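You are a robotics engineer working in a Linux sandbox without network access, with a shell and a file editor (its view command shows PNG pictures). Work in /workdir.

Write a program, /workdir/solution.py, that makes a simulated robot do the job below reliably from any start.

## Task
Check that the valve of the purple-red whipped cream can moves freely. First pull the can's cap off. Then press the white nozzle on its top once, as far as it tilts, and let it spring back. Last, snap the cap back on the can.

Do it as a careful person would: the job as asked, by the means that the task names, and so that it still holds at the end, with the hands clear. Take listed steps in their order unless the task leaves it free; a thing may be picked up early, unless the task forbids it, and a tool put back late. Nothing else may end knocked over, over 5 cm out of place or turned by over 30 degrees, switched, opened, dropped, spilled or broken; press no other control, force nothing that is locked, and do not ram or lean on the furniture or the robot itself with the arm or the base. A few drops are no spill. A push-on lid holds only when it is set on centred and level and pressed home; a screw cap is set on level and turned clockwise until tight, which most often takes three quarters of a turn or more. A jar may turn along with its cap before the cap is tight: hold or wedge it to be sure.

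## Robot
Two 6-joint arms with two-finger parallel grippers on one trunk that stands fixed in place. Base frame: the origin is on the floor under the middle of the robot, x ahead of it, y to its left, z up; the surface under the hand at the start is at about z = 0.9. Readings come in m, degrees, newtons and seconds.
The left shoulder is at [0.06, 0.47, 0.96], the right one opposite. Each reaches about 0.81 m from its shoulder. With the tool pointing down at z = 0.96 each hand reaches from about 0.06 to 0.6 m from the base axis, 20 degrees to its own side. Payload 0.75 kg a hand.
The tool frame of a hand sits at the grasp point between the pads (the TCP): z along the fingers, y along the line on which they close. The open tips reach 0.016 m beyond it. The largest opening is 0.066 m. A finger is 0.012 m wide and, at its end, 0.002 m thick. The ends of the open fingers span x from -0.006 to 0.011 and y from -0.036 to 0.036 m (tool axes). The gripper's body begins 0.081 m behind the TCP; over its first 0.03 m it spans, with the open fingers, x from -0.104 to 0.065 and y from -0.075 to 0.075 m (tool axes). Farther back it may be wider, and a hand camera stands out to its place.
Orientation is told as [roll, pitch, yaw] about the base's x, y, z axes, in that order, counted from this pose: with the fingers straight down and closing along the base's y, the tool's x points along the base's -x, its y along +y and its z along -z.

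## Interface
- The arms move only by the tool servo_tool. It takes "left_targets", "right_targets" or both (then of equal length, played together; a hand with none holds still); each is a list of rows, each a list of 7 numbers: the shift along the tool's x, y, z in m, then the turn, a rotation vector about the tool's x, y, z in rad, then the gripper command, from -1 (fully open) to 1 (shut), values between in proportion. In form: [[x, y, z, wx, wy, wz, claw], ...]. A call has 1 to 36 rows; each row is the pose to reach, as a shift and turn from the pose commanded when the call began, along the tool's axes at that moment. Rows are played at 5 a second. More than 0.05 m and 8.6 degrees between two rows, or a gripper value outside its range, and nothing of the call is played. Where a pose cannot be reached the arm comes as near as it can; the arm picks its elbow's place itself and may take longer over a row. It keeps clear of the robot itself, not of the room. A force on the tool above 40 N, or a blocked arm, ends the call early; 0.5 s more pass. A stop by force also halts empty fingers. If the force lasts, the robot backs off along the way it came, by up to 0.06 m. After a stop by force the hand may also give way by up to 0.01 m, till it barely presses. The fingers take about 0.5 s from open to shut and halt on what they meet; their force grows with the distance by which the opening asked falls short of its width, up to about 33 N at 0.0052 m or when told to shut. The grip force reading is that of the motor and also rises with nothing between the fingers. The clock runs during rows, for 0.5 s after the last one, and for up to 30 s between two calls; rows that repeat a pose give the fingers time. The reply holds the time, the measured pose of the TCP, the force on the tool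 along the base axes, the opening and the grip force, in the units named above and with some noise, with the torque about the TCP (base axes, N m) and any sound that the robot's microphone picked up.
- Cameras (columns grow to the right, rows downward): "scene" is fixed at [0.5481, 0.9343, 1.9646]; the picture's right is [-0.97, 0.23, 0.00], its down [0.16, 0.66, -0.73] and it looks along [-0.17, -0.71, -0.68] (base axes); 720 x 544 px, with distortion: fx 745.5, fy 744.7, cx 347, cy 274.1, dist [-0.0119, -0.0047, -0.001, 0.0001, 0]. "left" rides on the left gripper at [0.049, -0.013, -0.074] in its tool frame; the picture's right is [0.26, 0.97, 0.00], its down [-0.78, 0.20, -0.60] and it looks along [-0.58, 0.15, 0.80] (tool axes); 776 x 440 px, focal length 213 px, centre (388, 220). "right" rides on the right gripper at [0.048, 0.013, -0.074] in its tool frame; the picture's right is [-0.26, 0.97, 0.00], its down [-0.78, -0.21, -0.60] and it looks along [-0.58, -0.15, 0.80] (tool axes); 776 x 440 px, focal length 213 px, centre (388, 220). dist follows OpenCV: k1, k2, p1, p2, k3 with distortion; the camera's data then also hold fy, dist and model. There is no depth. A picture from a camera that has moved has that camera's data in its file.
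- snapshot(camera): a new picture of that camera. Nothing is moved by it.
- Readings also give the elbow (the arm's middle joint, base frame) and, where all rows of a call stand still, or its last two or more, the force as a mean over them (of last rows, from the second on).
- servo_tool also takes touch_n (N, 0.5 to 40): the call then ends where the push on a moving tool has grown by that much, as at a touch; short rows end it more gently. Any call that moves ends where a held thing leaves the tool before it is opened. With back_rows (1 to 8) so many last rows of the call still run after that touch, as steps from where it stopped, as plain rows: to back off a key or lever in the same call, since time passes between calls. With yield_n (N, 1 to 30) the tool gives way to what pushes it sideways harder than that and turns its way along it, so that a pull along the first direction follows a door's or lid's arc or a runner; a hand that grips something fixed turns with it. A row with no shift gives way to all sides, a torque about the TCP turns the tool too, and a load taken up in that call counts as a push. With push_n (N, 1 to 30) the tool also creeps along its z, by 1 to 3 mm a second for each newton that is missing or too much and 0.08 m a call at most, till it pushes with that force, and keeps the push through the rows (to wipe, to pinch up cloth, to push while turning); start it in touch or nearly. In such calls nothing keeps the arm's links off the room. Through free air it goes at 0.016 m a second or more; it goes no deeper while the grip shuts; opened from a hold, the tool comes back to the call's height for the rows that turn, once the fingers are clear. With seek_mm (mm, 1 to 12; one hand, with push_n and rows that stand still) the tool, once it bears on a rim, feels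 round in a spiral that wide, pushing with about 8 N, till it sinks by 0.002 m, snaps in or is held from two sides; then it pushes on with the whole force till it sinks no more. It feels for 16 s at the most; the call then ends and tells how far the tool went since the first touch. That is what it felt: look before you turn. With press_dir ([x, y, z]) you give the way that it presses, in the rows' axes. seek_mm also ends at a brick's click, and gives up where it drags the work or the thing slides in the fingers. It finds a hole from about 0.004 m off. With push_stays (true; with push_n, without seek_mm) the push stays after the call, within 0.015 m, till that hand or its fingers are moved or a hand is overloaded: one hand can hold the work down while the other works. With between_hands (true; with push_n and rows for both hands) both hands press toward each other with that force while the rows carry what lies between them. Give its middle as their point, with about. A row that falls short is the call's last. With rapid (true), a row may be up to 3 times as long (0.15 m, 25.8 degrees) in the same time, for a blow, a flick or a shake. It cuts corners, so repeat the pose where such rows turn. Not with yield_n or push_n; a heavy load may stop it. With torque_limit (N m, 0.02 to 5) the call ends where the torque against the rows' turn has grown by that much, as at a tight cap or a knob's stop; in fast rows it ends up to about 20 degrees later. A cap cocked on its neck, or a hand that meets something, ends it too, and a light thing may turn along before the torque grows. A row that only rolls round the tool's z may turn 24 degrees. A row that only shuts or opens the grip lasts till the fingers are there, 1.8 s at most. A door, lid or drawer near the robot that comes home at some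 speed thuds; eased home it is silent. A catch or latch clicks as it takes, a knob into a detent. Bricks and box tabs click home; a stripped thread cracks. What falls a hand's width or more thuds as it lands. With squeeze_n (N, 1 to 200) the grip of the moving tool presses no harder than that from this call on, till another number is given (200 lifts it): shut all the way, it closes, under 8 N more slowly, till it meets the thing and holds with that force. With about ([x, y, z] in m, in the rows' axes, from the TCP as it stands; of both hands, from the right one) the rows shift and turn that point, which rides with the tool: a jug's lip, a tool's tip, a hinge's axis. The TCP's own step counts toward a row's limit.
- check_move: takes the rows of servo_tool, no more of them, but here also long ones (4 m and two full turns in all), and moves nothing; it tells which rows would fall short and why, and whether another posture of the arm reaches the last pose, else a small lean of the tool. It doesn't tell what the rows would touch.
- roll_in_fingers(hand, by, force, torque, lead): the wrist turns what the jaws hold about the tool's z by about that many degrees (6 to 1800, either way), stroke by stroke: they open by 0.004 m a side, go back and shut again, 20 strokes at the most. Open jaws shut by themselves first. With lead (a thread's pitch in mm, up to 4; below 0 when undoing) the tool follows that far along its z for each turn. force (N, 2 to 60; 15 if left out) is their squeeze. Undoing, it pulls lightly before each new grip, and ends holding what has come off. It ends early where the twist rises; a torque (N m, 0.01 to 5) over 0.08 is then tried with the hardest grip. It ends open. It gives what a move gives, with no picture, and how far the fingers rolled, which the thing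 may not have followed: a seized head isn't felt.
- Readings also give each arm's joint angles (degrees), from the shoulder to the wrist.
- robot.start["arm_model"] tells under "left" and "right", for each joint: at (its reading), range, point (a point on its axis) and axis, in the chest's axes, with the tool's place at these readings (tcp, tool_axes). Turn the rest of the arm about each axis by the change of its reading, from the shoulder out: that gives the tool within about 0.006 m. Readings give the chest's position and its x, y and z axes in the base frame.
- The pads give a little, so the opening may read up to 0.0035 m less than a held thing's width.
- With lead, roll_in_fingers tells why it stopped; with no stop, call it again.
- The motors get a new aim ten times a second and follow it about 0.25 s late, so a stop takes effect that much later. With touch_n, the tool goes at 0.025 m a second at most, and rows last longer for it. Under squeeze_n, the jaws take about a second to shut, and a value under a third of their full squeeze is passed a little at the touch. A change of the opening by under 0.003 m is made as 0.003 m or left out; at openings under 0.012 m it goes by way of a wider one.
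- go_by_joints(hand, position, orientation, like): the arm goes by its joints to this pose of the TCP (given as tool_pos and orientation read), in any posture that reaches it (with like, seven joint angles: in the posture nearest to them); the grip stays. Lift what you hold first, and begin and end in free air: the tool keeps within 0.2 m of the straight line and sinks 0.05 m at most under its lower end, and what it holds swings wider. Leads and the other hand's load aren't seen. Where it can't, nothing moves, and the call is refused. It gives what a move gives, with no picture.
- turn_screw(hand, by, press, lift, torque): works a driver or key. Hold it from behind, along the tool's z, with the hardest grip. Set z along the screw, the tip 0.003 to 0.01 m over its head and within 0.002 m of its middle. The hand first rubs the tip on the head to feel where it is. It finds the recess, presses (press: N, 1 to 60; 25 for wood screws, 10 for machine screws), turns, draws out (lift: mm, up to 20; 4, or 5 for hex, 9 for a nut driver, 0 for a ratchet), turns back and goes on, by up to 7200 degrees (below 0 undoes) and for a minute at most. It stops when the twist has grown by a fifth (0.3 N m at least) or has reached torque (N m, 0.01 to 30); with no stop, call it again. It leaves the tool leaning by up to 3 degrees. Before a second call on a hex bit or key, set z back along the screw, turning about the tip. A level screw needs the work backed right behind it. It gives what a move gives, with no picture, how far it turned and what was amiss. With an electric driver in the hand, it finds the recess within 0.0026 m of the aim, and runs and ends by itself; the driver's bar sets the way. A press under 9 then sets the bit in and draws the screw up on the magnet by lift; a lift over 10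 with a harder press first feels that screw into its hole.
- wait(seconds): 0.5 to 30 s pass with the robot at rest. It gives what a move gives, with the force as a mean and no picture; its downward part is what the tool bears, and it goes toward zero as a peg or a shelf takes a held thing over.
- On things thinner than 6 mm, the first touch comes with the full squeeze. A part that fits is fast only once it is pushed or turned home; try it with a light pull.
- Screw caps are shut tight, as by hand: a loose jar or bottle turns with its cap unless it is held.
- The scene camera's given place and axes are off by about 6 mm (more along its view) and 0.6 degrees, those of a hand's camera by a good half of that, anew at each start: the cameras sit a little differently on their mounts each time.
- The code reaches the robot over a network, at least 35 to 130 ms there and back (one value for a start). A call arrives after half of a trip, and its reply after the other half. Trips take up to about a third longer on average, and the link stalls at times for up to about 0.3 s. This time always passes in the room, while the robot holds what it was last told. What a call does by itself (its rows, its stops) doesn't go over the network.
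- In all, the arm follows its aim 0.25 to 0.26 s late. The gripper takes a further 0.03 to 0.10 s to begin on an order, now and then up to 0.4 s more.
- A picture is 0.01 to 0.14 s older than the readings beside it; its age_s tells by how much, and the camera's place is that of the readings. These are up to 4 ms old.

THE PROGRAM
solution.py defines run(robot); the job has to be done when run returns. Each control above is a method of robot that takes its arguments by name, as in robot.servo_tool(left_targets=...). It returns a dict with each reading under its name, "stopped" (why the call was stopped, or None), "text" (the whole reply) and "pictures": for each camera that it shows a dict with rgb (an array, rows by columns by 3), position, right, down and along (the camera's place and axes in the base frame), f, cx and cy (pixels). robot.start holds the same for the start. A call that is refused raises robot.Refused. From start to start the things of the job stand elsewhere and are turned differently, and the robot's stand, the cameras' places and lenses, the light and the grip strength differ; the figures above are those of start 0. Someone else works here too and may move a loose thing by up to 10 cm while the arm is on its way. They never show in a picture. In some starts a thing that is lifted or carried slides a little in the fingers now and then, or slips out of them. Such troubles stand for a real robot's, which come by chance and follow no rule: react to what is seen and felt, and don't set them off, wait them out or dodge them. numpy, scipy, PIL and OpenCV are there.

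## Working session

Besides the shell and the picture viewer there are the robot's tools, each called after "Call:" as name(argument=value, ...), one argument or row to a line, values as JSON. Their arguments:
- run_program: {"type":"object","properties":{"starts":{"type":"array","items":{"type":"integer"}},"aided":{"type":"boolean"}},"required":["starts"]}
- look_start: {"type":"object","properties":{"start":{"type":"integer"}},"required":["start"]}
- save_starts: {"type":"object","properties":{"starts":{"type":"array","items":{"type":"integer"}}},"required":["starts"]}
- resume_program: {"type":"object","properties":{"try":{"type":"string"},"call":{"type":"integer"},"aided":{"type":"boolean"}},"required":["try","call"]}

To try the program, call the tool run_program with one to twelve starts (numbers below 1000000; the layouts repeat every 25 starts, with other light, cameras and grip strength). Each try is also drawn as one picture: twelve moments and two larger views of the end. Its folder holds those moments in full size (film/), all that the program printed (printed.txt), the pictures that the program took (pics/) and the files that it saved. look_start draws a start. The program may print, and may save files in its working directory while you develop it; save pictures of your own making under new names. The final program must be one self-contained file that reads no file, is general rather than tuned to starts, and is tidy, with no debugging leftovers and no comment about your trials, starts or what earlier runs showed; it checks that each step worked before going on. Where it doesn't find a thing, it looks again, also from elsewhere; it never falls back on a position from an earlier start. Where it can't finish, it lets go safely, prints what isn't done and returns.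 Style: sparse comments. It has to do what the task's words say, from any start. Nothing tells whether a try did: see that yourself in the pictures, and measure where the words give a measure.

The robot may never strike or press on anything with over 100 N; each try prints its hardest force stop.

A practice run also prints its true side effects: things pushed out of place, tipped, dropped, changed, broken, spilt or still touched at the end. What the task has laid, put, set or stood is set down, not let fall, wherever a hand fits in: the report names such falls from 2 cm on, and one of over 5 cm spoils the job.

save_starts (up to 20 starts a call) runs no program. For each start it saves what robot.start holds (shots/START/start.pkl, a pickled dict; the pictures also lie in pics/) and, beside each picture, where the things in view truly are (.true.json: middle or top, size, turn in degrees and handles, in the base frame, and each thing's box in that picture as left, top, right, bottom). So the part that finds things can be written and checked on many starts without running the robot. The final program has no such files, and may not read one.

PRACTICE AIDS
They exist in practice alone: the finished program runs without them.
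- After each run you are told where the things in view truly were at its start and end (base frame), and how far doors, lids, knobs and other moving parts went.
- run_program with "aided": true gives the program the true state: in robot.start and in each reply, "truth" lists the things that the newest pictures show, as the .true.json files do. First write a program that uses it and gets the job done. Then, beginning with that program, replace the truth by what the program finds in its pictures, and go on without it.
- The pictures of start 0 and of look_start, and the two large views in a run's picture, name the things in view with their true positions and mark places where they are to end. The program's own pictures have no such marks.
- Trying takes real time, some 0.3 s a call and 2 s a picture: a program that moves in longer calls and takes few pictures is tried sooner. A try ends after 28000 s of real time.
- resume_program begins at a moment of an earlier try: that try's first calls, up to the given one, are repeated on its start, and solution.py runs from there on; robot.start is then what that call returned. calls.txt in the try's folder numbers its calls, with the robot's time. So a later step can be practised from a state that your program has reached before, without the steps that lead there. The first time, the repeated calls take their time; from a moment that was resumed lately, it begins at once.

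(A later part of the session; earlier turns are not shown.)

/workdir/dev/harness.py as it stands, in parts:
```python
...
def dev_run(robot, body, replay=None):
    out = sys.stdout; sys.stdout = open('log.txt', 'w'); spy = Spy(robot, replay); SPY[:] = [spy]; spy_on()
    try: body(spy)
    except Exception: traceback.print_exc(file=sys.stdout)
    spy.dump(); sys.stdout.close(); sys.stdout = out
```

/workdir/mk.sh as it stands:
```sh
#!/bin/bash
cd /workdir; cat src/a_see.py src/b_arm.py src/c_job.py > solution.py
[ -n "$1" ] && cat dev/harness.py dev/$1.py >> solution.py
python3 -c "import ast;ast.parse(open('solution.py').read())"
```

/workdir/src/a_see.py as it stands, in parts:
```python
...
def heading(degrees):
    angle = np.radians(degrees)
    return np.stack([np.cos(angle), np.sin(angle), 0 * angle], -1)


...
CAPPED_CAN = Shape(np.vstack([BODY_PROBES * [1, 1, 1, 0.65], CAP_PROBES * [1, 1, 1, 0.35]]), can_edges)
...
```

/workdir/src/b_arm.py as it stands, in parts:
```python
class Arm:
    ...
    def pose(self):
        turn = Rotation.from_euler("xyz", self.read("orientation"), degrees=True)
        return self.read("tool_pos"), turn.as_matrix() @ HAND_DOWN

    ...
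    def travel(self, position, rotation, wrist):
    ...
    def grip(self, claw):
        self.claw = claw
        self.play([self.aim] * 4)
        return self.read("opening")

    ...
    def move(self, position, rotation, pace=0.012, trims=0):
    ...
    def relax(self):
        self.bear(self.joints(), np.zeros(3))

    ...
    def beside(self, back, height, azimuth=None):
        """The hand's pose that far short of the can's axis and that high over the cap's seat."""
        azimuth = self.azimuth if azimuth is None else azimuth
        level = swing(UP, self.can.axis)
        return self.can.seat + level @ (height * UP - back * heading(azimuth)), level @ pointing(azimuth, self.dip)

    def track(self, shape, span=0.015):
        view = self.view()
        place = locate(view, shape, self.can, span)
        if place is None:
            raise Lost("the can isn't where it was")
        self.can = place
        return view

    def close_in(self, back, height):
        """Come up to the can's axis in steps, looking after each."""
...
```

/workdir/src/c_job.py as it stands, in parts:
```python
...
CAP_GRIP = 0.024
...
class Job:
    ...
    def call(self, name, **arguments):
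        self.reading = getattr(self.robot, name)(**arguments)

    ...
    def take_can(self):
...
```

View /workdir/runs/013_start22/film.png

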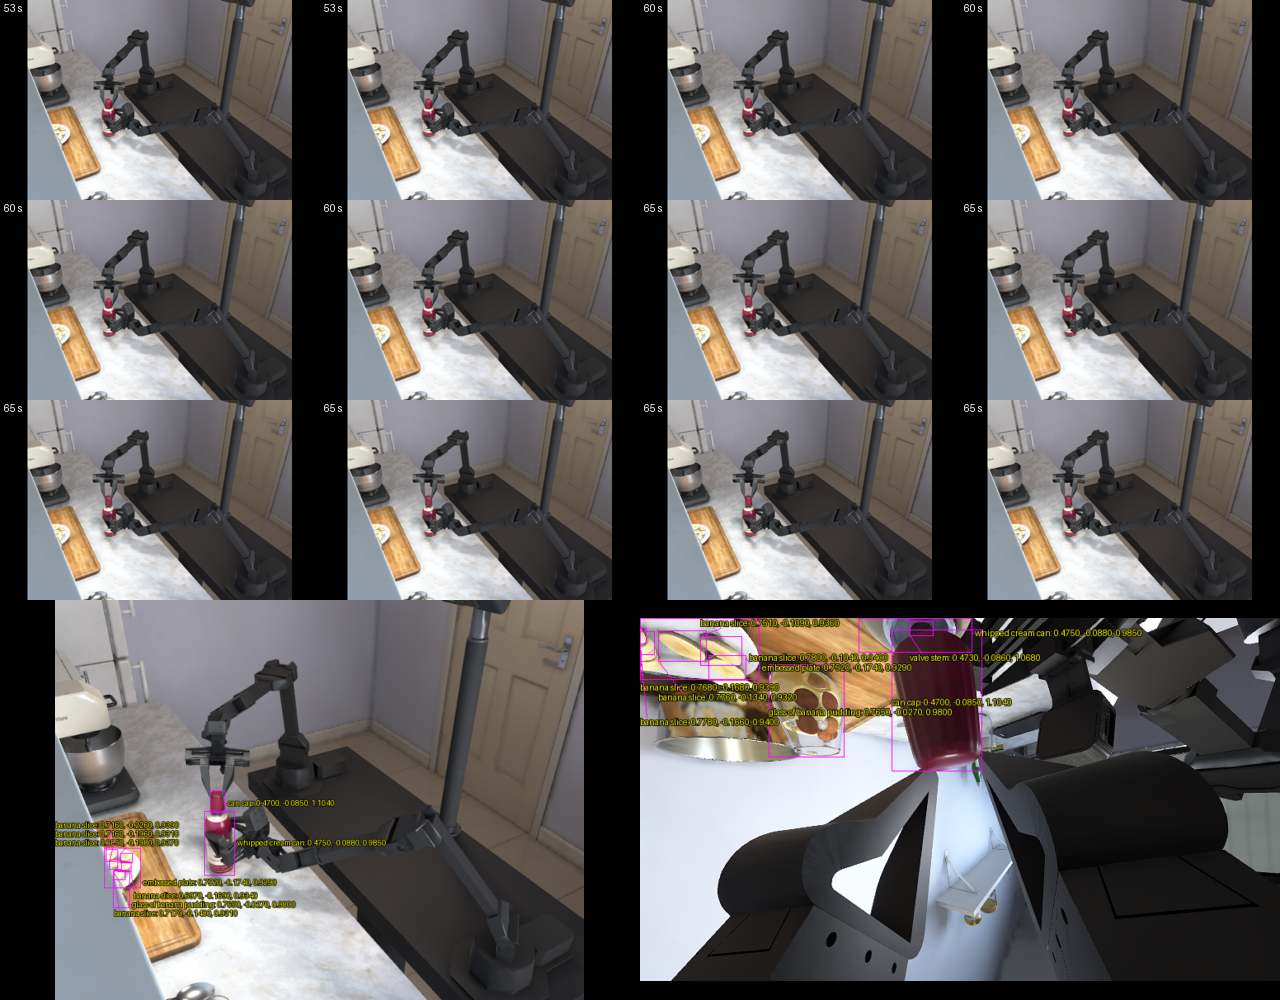

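```bash
cd /workdir && grep -n -B12 -A2 "pop" runs/00[3-7]_start13/printed.txt | cut -c1-200 | tail -32; cat > dev/x2.py <<'EOF'
def body(robot):
    j = Job(robot); j.take_can(); opener = h = j.opener
    opener.travel(*opener.beside(0.09, CAP_GRIP + 0.01), 1)
    opener.track(CAPPED_CAN, 0.037); opener.close_in(0.04, CAP_GRIP); opener.relax(); opener.grip(1); opener.track(CAPPED_CAN, 0.007)
    for f in (3, 6, 9, 12, 15, 18, 21):
        j.call('servo_tool', right_targets=[[0, 0, 0, 0, 0, 0, 1]] * 8, push_n=f, press_dir=(h.can.axis @ h.pose()[1]).tolist(), push_stays=True)
        print('   D', f, j.reading['right_grip_force'], j.reading['right_joint angles'], j.reading['left_tool_pos'], j.reading['text'].split('chest axes')[1][55:])
        if 'heard' in j.reading['text'] or j.reading['stopped']: break
def run(robot): dev_run(robot, body, ('009_start22', 43))
EOF
./mk.sh x2
```

```text
runs/006_start13/printed.txt-29-     [] [0.421, 0.0, 0.984] [0.421, 0.001, 1.088]
runs/006_start13/printed.txt-30-pull         r t=51.1 p=[ 0.4223 -0.003   1.0779] lag=[ -1.1221  -0.972  -28.064 ] adr=[50.7 44.2 -2.9] cmd=[50.8 40.8 -2.9] F=[-13.3, -16.6, -13.6] op=0.0338 gf=32.9 q
runs/006_start13/printed.txt-31-             l t=51.1 p=[ 0.4077 -0.0118  1.0218] lag=[-1.7793 -1.0108 -2.7039] adr=[-53.5  -6.7   4.8] cmd=[-53.3  -6.9   4.7] F=[-1.7, 1.6, 4.3] op=0.0618 gf=32.6 q=[
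runs/006_start13/printed.txt-32-     [] [0.422, 0.0, 0.984] [0.422, 0.001, 1.088]
runs/006_start13/printed.txt-33-pull         r t=52.1 p=[ 0.4226 -0.0027  1.0791] lag=[ -0.885   -1.0446 -31.8497] adr=[50.5 44.7 -3.1] cmd=[50.8 40.8 -2.9] F=[-14.4, -18.2, -19.0] op=0.0338 gf=32.1 q
runs/006_start13/printed.txt-34-             l t=52.1 p=[ 0.4077 -0.0119  1.0228] lag=[-1.7793 -1.1108 -1.7039] adr=[-53.5  -6.9   4.8] cmd=[-53.3  -6.9   4.7] F=[-1.2, 1.4, 4.4] op=0.0618 gf=33.1 q=[
runs/006_start13/printed.txt-35-     [] [0.422, 0.0, 0.985] [0.422, 0.001, 1.089]
runs/006_start13/printed.txt-36-pull         r t=53.1 p=[ 0.4228 -0.0024  1.0817] lag=[ -0.7479  -1.1173 -34.2354] adr=[50.5 44.9 -3.2] cmd=[50.8 40.8 -2.9] F=[-15.0, -19.4, -21.1] op=0.0335 gf=32.4 q
runs/006_start13/printed.txt-37-             l t=53.1 p=[ 0.4081 -0.0113  1.0253] lag=[-1.3793 -0.5108  0.7961] adr=[-53.5  -7.2   4.8] cmd=[-53.3  -6.9   4.7] F=[-1.7, 1.8, 7.3] op=0.0618 gf=32.4 q=[
runs/006_start13/printed.txt-38-     [] [0.422, 0.0, 0.988] [0.422, 0.002, 1.092]
runs/006_start13/printed.txt-39-pull         r t=54.1 p=[0.4252 0.0009 1.0946] lag=[  1.5892   1.8101 -26.3211] adr=[50.5 43.8 -3.2] cmd=[50.8 40.8 -2.9] F=[-1.5, -3.1, -6.4] op=0.0335 gf=32.1 q=[52.8
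runs/006_start13/printed.txt-40-             l t=54.1 p=[ 0.4087 -0.0116  1.0212] lag=[-0.7793 -0.8108 -3.3039] adr=[-53.4  -6.6   4.7] cmd=[-53.3  -6.9   4.7] F=[-0.2, -1.5, 4.4] op=0.0618 gf=32.7 q=
runs/006_start13/printed.txt:41:     ['heard: pop'] [0.422, 0.001, 0.984] [0.424, 0.005, 1.105]
runs/006_start13/printed.txt-42-pull         r t=55.1 p=[0.4256 0.0015 1.1015] lag=[  1.9263   2.0374 -24.4068] adr=[50.6 43.3 -3.2] cmd=[50.8 40.8 -2.9] F=[-3.8, -4.4, -7.7] op=0.0335 gf=31.9 q=[52.8
runs/006_start13/printed.txt-43-             l t=55.1 p=[ 0.4086 -0.0117  1.0212] lag=[-0.8793 -0.9108 -3.3039] adr=[-53.3  -6.6   4.7] cmd=[-53.3  -6.9   4.7] F=[-0.8, 0.1, 4.6] op=0.0618 gf=32.9 q=[
```

Call:
resume_program(
  try="009_start22",
  call=43,
  aided=true,
)

```text
start 22: the program ran to its end; ended at 72 s after 6 calls; force stops 0; side effects: cream can was pushed out of place; cream can is still touched; cream can/cap is still touched; picture: runs/014_start22/film.png
truly, at the start (base frame, m): whipped cream can middle [0.497, -0.067, 0.984], turned -177.0 degrees; can cap middle [0.497, -0.067, 1.088], turned -177.0 degrees; measuring jug middle [0.375, 0.64, 0.972], turned -80.0 degrees; kitchen scale tare button middle [0.498, 0.549, 0.919], slid to -0.0 (shut 0.0, open 0.002); kitchen scale middle [0.58, 0.61, 0.909], turned -86.0 degrees; stemless glass middle [0.67, 0.39, 0.96], turned -92.0 degrees
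truly, at the end (base frame, m): whipped cream can middle [0.474, -0.088, 0.985], turned 148.0 degrees; cream nozzle middle [0.473, -0.086, 1.084], turned to 0.0 degrees (shut 0.0, open 14.0); can cap middle [0.465, -0.086, 1.145], turned 147.0 degrees; banana slice middle [0.685, -0.198, 0.937], turned 74.0 degrees; banana slice middle [0.697, -0.169, 0.934], turned -38.0 degrees; banana slice middle [0.717, -0.148, 0.931], turned -120.0 degrees; banana slice middle [0.716, -0.196, 0.931], turned 46.0 degrees; banana slice middle [0.716, -0.226, 0.939], turned -150.0 degrees; banana slice middle [0.751, -0.109, 0.936], turned 159.0 degrees; glass of banana pudding middle [0.765, -0.027, 0.98], turned -92.0 degrees; embossed plate middle [0.752, -0.174, 0.929], turned -78.0 degrees; banana slice middle [0.768, -0.168, 0.939], turned 99.0 degrees; banana slice middle [0.78, -0.104, 0.94], turned -10.0 degrees; banana slice middle [0.776, -0.134, 0.932], turned 74.0 degrees; banana slice middle [0.778, -0.166, 0.94], turned -81.0 degrees; banana slice middle [0.778, -0.198, 0.946], turned -93.0 degrees
truly, parts that move: kitchen scale tare button slides from 0 (shut) to 2 (open) mm: -0 at the start, -0 to -0 on the way, -0 at the end; cream nozzle turns from 0 (shut) to 14 (open) degrees: 0 at the start, 0 to 0 on the way, 0 at the end
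```

```bash
cd /workdir && sed -n '/^#44/,$p' runs/014_start22/log.txt | cut -c1-260; tail -3 runs/014_start22/log.txt | cut -c1-200
```

```text
#44 dev_run/body r t=60.9 p=[ 469.5  -82.  1096.3] F=[-14  -9 -15] op=32.6 can=[478 -88 986]/4/148.0 cap=[ 472  -83 1090]/4/148.0  
   D 3 33.3 [36.5, 9.6, 0.0, 88.5, 38.6, 33.0, -53.6] [0.5102, -0.066, 1.0202] 1.0]]
#45 dev_run/body r t=63.1 p=[ 469.   -82.4 1096.5] F=[-15 -11 -18] op=32.6 can=[477 -88 986]/4/148.0 cap=[ 471  -84 1089]/4/148.0  
   D 6 32.4 [36.6, 9.6, 0.0, 88.1, 37.7, 33.6, -52.8] [0.5094, -0.0661, 1.0201] 1.0]]
#46 dev_run/body r t=65.3 p=[ 468.7  -82.7 1096.5] F=[-16 -12 -21] op=32.2 can=[477 -88 986]/4/148.0 cap=[ 471  -84 1089]/4/148.0  
   D 9 32.1 [36.6, 9.7, 0.0, 87.7, 36.6, 34.3, -51.7] [0.5089, -0.0665, 1.02] 
#47 dev_run/body r t=67.5 p=[ 468.3  -82.9 1099.6] F=[-18 -13 -23] op=31.4 can=[475 -88 985]/3/148.0 cap=[ 470  -86 1089]/3/146.0  
   D 12 29.3 [36.6, 9.7, 0.0, 86.7, 35.4, 35.4, -50.4] [0.508, -0.0674, 1.0193] 
#48 dev_run/body r t=69.7 p=[ 468.2  -81.5 1111.8] F=[-15 -11 -26] op=28.5 can=[474 -89 985]/3/147.0 cap=[ 469  -87 1089]/3/146.0  
   D 15 26.7 [36.8, 9.8, 0.0, 84.2, 33.1, 37.7, -47.4] [0.5067, -0.0684, 1.0192] 
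#49 dev_run/body r t=71.9 p=[ 464.1  -77.6 1178.2] F=[ -4  -2 -11] op=24.8 can=[474 -88 985]/1/148.0 cap=[ 465  -86 1145]/4/147.0 ['heard: pop'] 
   D 18 32.5 [37.4, 9.0, 0.0, 73.9, 28.1, 44.9, -39.8] [0.5084, -0.0671, 1.0178] .0001, 1.0]]
heard: pop
#49 dev_run/body r t=71.9 p=[ 464.1  -77.6 1178.2] F=[ -4  -2 -11] op=24.8 can=[474 -88 985]/1/148.0 cap=[ 465  -86 1145]/4/147.0 ['heard: pop'] 
   D 18 32.5 [37.4, 9.0, 0.0, 73.9, 28.1, 44.9, -39.8] [0.5084, -0.0671, 1.0178] .0001, 1.0]]
heard: pop
```

```bash
cd /workdir && cat > dev/x2.py <<'EOF'
def body(robot):
    j = Job(robot); j.take_can(); opener = h = j.opener
    opener.travel(*opener.beside(0.09, CAP_GRIP + 0.01), 1)
    opener.track(CAPPED_CAN, 0.037); opener.close_in(0.04, CAP_GRIP); opener.relax(); opener.grip(1); opener.track(CAPPED_CAN, 0.007)
    opener.grip(-1); opener.move(*opener.beside(0, 0.013), trims=2); opener.relax(); opener.grip(1); opener.track(CAPPED_CAN, 0.007)
    for f in (6, 9, 12, 14, 16, 18, 20, 22):
        j.call('servo_tool', right_targets=[[0, 0, 0, 0, 0, 0, 1]] * 8, push_n=f, press_dir=(h.can.axis @ h.pose()[1]).tolist(), push_stays=True)
        print('   D', f, j.reading['right_grip_force'], j.reading['right_joint angles'], j.reading['left_tool_pos'])
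        if 'heard' in j.reading['text'] or j.reading['stopped']: break
def run(robot): dev_run(robot, body, ('009_start22', 43))
EOF
./mk.sh x2
```

```text
(no output)
```

Call:
resume_program(
  try="009_start22",
  call=43,
  aided=true,
)

```text
start 22: the program ran to its end; ended at 71 s after 9 calls; force stops 0; side effects: cream can was pushed out of place; cream can is still touched; cream can/cap is still touched; picture: runs/015_start22/film.png
truly, at the start (base frame, m): whipped cream can middle [0.497, -0.067, 0.984], turned -177.0 degrees; can cap middle [0.497, -0.067, 1.088], turned -177.0 degrees; measuring jug middle [0.375, 0.64, 0.972], turned -80.0 degrees; kitchen scale tare button middle [0.498, 0.549, 0.919], slid to -0.0 (shut 0.0, open 0.002); kitchen scale middle [0.58, 0.61, 0.909], turned -86.0 degrees; stemless glass middle [0.67, 0.39, 0.96], turned -92.0 degrees
truly, at the end (base frame, m): whipped cream can middle [0.477, -0.087, 0.985], turned 148.0 degrees; cream nozzle middle [0.473, -0.084, 1.085], turned to 0.0 degrees (shut 0.0, open 14.0); can cap middle [0.475, -0.081, 1.114], turned 147.0 degrees; valve stem middle [0.474, -0.085, 1.069], turned to 0.0 degrees (shut -14.0, open 14.0); banana slice middle [0.685, -0.198, 0.937], turned 74.0 degrees; banana slice middle [0.697, -0.169, 0.934], turned -38.0 degrees; banana slice middle [0.717, -0.148, 0.931], turned -120.0 degrees; banana slice middle [0.716, -0.196, 0.931], turned 46.0 degrees; banana slice middle [0.751, -0.109, 0.936], turned 159.0 degrees; banana slice middle [0.716, -0.226, 0.939], turned -150.0 degrees; glass of banana pudding middle [0.765, -0.027, 0.98], turned -92.0 degrees; embossed plate middle [0.752, -0.174, 0.929], turned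 -78.0 degrees; banana slice middle [0.768, -0.168, 0.939], turned 99.0 degrees; banana slice middle [0.78, -0.104, 0.94], turned -10.0 degrees; banana slice middle [0.776, -0.134, 0.932], turned 74.0 degrees; banana slice middle [0.778, -0.166, 0.94], turned -81.0 degrees
truly, parts that move: kitchen scale tare button slides from 0 (shut) to 2 (open) mm: -0 at the start, -0 to -0 on the way, -0 at the end; cream nozzle turns from 0 (shut) to 14 (open) degrees: 0 at the start, 0 to 0 on the way, 0 at the end; valve stem turns from -14 (shut) to 14 (open) degrees: 0 at the start, 0 to 0 on the way, 0 at the end
```

```bash
cd /workdir && sed -n '/^#44/,$p' runs/015_start22/log.txt | cut -c1-200; cat > dev/x2.py <<'EOF'
def body(robot):
    j = Job(robot); j.take_can(); opener = h = j.opener
    opener.travel(*opener.beside(0.09, CAP_GRIP + 0.01), 1)
    opener.track(CAPPED_CAN, 0.037); opener.close_in(0.04, CAP_GRIP); opener.relax(); opener.grip(1); opener.track(CAPPED_CAN, 0.007)
    R = h.pose()[1]; axis = heading(h.azimuth) @ R
    for f, a in ((6, 0), (6, 8), (6, 16), (8, 24)):
        rows = [[0, 0, 0, *(axis * np.radians(a) * s).tolist(), 1] for s in (0.33, 0.67, 1, 1, 0.67, 0.33, 0, -0.33, -0.67, -1, -1, -0.67, -0.33, 0, 0)]
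        j.call('servo_tool', right_targets=rows, push_n=f, press_dir=(h.can.axis @ R).tolist(), push_stays=True)
        print('   D', f, j.reading['right_grip_force'], j.reading['right_joint angles'], j.reading['left_tool_pos'])
        if 'heard' in j.reading['text'] or j.reading['stopped']: break
def run(robot): dev_run(robot, body, ('009_start22', 43))
EOF
./mk.sh x2
```

```text
#44 body/grip r t=59.5 p=[ 471.1  -80.5 1096. ] F=[5 3 2] op=65.5 can=[479 -87 986]/4/149.0 cap=[ 474  -81 1090]/4/149.0  
#45 move/follow r t=60.9 p=[ 471.3  -79.5 1083. ] F=[3 2 7] op=65.5 can=[479 -87 986]/4/149.0 cap=[ 474  -81 1090]/4/149.0  
#46 move/follow r t=62.1 p=[ 472.5  -79.6 1082.4] F=[-13 -10  -3] op=65.5 can=[479 -87 986]/4/149.0 cap=[ 474  -81 1090]/4/149.0  
#47 move/follow r t=63.3 p=[ 473.2  -79.7 1082.9] F=[-12  -8  -2] op=65.5 can=[479 -87 986]/4/149.0 cap=[ 474  -81 1090]/4/149.0  
     move miss=[ 0.1  0.4 -0.6] 0.1deg q=[ 36  11  90  44  30 -59]
#48 relax/bear r t=64.5 p=[ 473.4  -80.2 1083.6] F=[1 0 0] op=65.5 can=[479 -87 986]/4/149.0 cap=[ 474  -81 1089]/4/149.0  
#49 body/grip r t=66.0 p=[ 473.4  -80.4 1083.4] F=[-3 -1  0] op=33.7 can=[479 -87 986]/4/149.0 cap=[ 475  -81 1089]/4/149.0  
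#50 body/track snap right
     loc can [66 73 73 73 73] seat=[ 474.1  -81.8 1069.9] lean=[-3.5  3.3] moved=[ 0.1 -0.9 -0.6]
#51 dev_run/body r t=68.5 p=[ 471.6  -81.8 1083.7] F=[-17 -11 -17] op=33.7 can=[477 -88 985]/3/148.0 cap=[ 472  -84 1089]/3/148.0  
   D 6 32.9 [36.4, 10.6, 0.0, 89.0, 39.0, 32.6, -53.5] [0.5099, -0.0661, 1.0195]
#52 dev_run/body r t=70.7 p=[ 474.2  -78.7 1108.6] F=[ -3  -1 -10] op=33.7 can=[477 -87 985]/3/148.0 cap=[ 475  -81 1114]/4/147.0 ['heard: pop'] 
   D 9 32.9 [36.6, 10.4, 0.0, 85.0, 36.2, 34.8, -49.6] [0.5101, -0.066, 1.0192]
```

Call:
resume_program(
  try="009_start22",
  call=43,
  aided=true,
)

```text
start 22: the program ran to its end; ended at 66 s after 2 calls; force stops 0; side effects: cream can was pushed out of place; cream can is still touched; cream can/cap is still touched; picture: runs/016_start22/film.png
truly, at the start (base frame, m): whipped cream can middle [0.497, -0.067, 0.984], turned -177.0 degrees; can cap middle [0.497, -0.067, 1.088], turned -177.0 degrees; measuring jug middle [0.375, 0.64, 0.972], turned -80.0 degrees; kitchen scale tare button middle [0.498, 0.549, 0.919], slid to -0.0 (shut 0.0, open 0.002); kitchen scale middle [0.58, 0.61, 0.909], turned -86.0 degrees; stemless glass middle [0.67, 0.39, 0.96], turned -92.0 degrees
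truly, at the end (base frame, m): whipped cream can middle [0.476, -0.087, 0.985], turned 148.0 degrees; cream nozzle middle [0.473, -0.084, 1.084], turned to 0.0 degrees (shut 0.0, open 14.0); can cap middle [0.469, -0.079, 1.11], turned 144.0 degrees; valve stem middle [0.474, -0.085, 1.069], turned to 0.0 degrees (shut -14.0, open 14.0); banana slice middle [0.685, -0.198, 0.937], turned 74.0 degrees; banana slice middle [0.697, -0.169, 0.934], turned -38.0 degrees; banana slice middle [0.717, -0.148, 0.931], turned -120.0 degrees; banana slice middle [0.716, -0.196, 0.931], turned 46.0 degrees; banana slice middle [0.751, -0.109, 0.936], turned 159.0 degrees; banana slice middle [0.716, -0.226, 0.939], turned -150.0 degrees; glass of banana pudding middle [0.765, -0.027, 0.98], turned -92.0 degrees; embossed plate middle [0.752, -0.174, 0.929], turned -78.0 degrees; banana slice middle [0.768, -0.168, 0.939], turned 99.0 degrees; banana slice middle [0.78, -0.104, 0.94], turned -10.0 degrees; banana slice middle [0.776, -0.134, 0.932], turned 74.0 degrees; banana slice middle [0.778, -0.166, 0.94], turned -81.0 degrees
truly, parts that move: kitchen scale tare button slides from 0 (shut) to 2 (open) mm: -0 at the start, -0 to -0 on the way, -0 at the end; cream nozzle turns from 0 (shut) to 14 (open) degrees: 0 at the start, 0 to 0 on the way, 0 at the end; valve stem turns from -14 (shut) to 14 (open) degrees: 0 at the start, 0 to 0 on the way, 0 at the end
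```

```bash
cd /workdir && sed -n '/^#44/,$p' runs/016_start22/log.txt | cut -c1-200
```

```text
#44 dev_run/body r t=62.5 p=[ 469.1  -82.5 1096.4] F=[-18 -12 -19] op=32.6 can=[477 -88 986]/4/148.0 cap=[ 471  -84 1089]/4/148.0  
   D 6 33.1 [36.5, 9.7, 0.0, 88.0, 37.6, 33.7, -52.7] [0.5095, -0.0665, 1.02]
#45 dev_run/body r t=66.2 p=[ 466.9  -75.3 1123.8] F=[-1  2 -6] op=31.1 can=[476 -87 985]/2/148.0 cap=[ 469  -79 1110]/3/144.0 ['heard: pop'] 
   D 6 27.7 [37.4, 9.4, 0.0, 83.7, 34.1, 36.2, -47.9] [0.5095, -0.0663, 1.0182]
```

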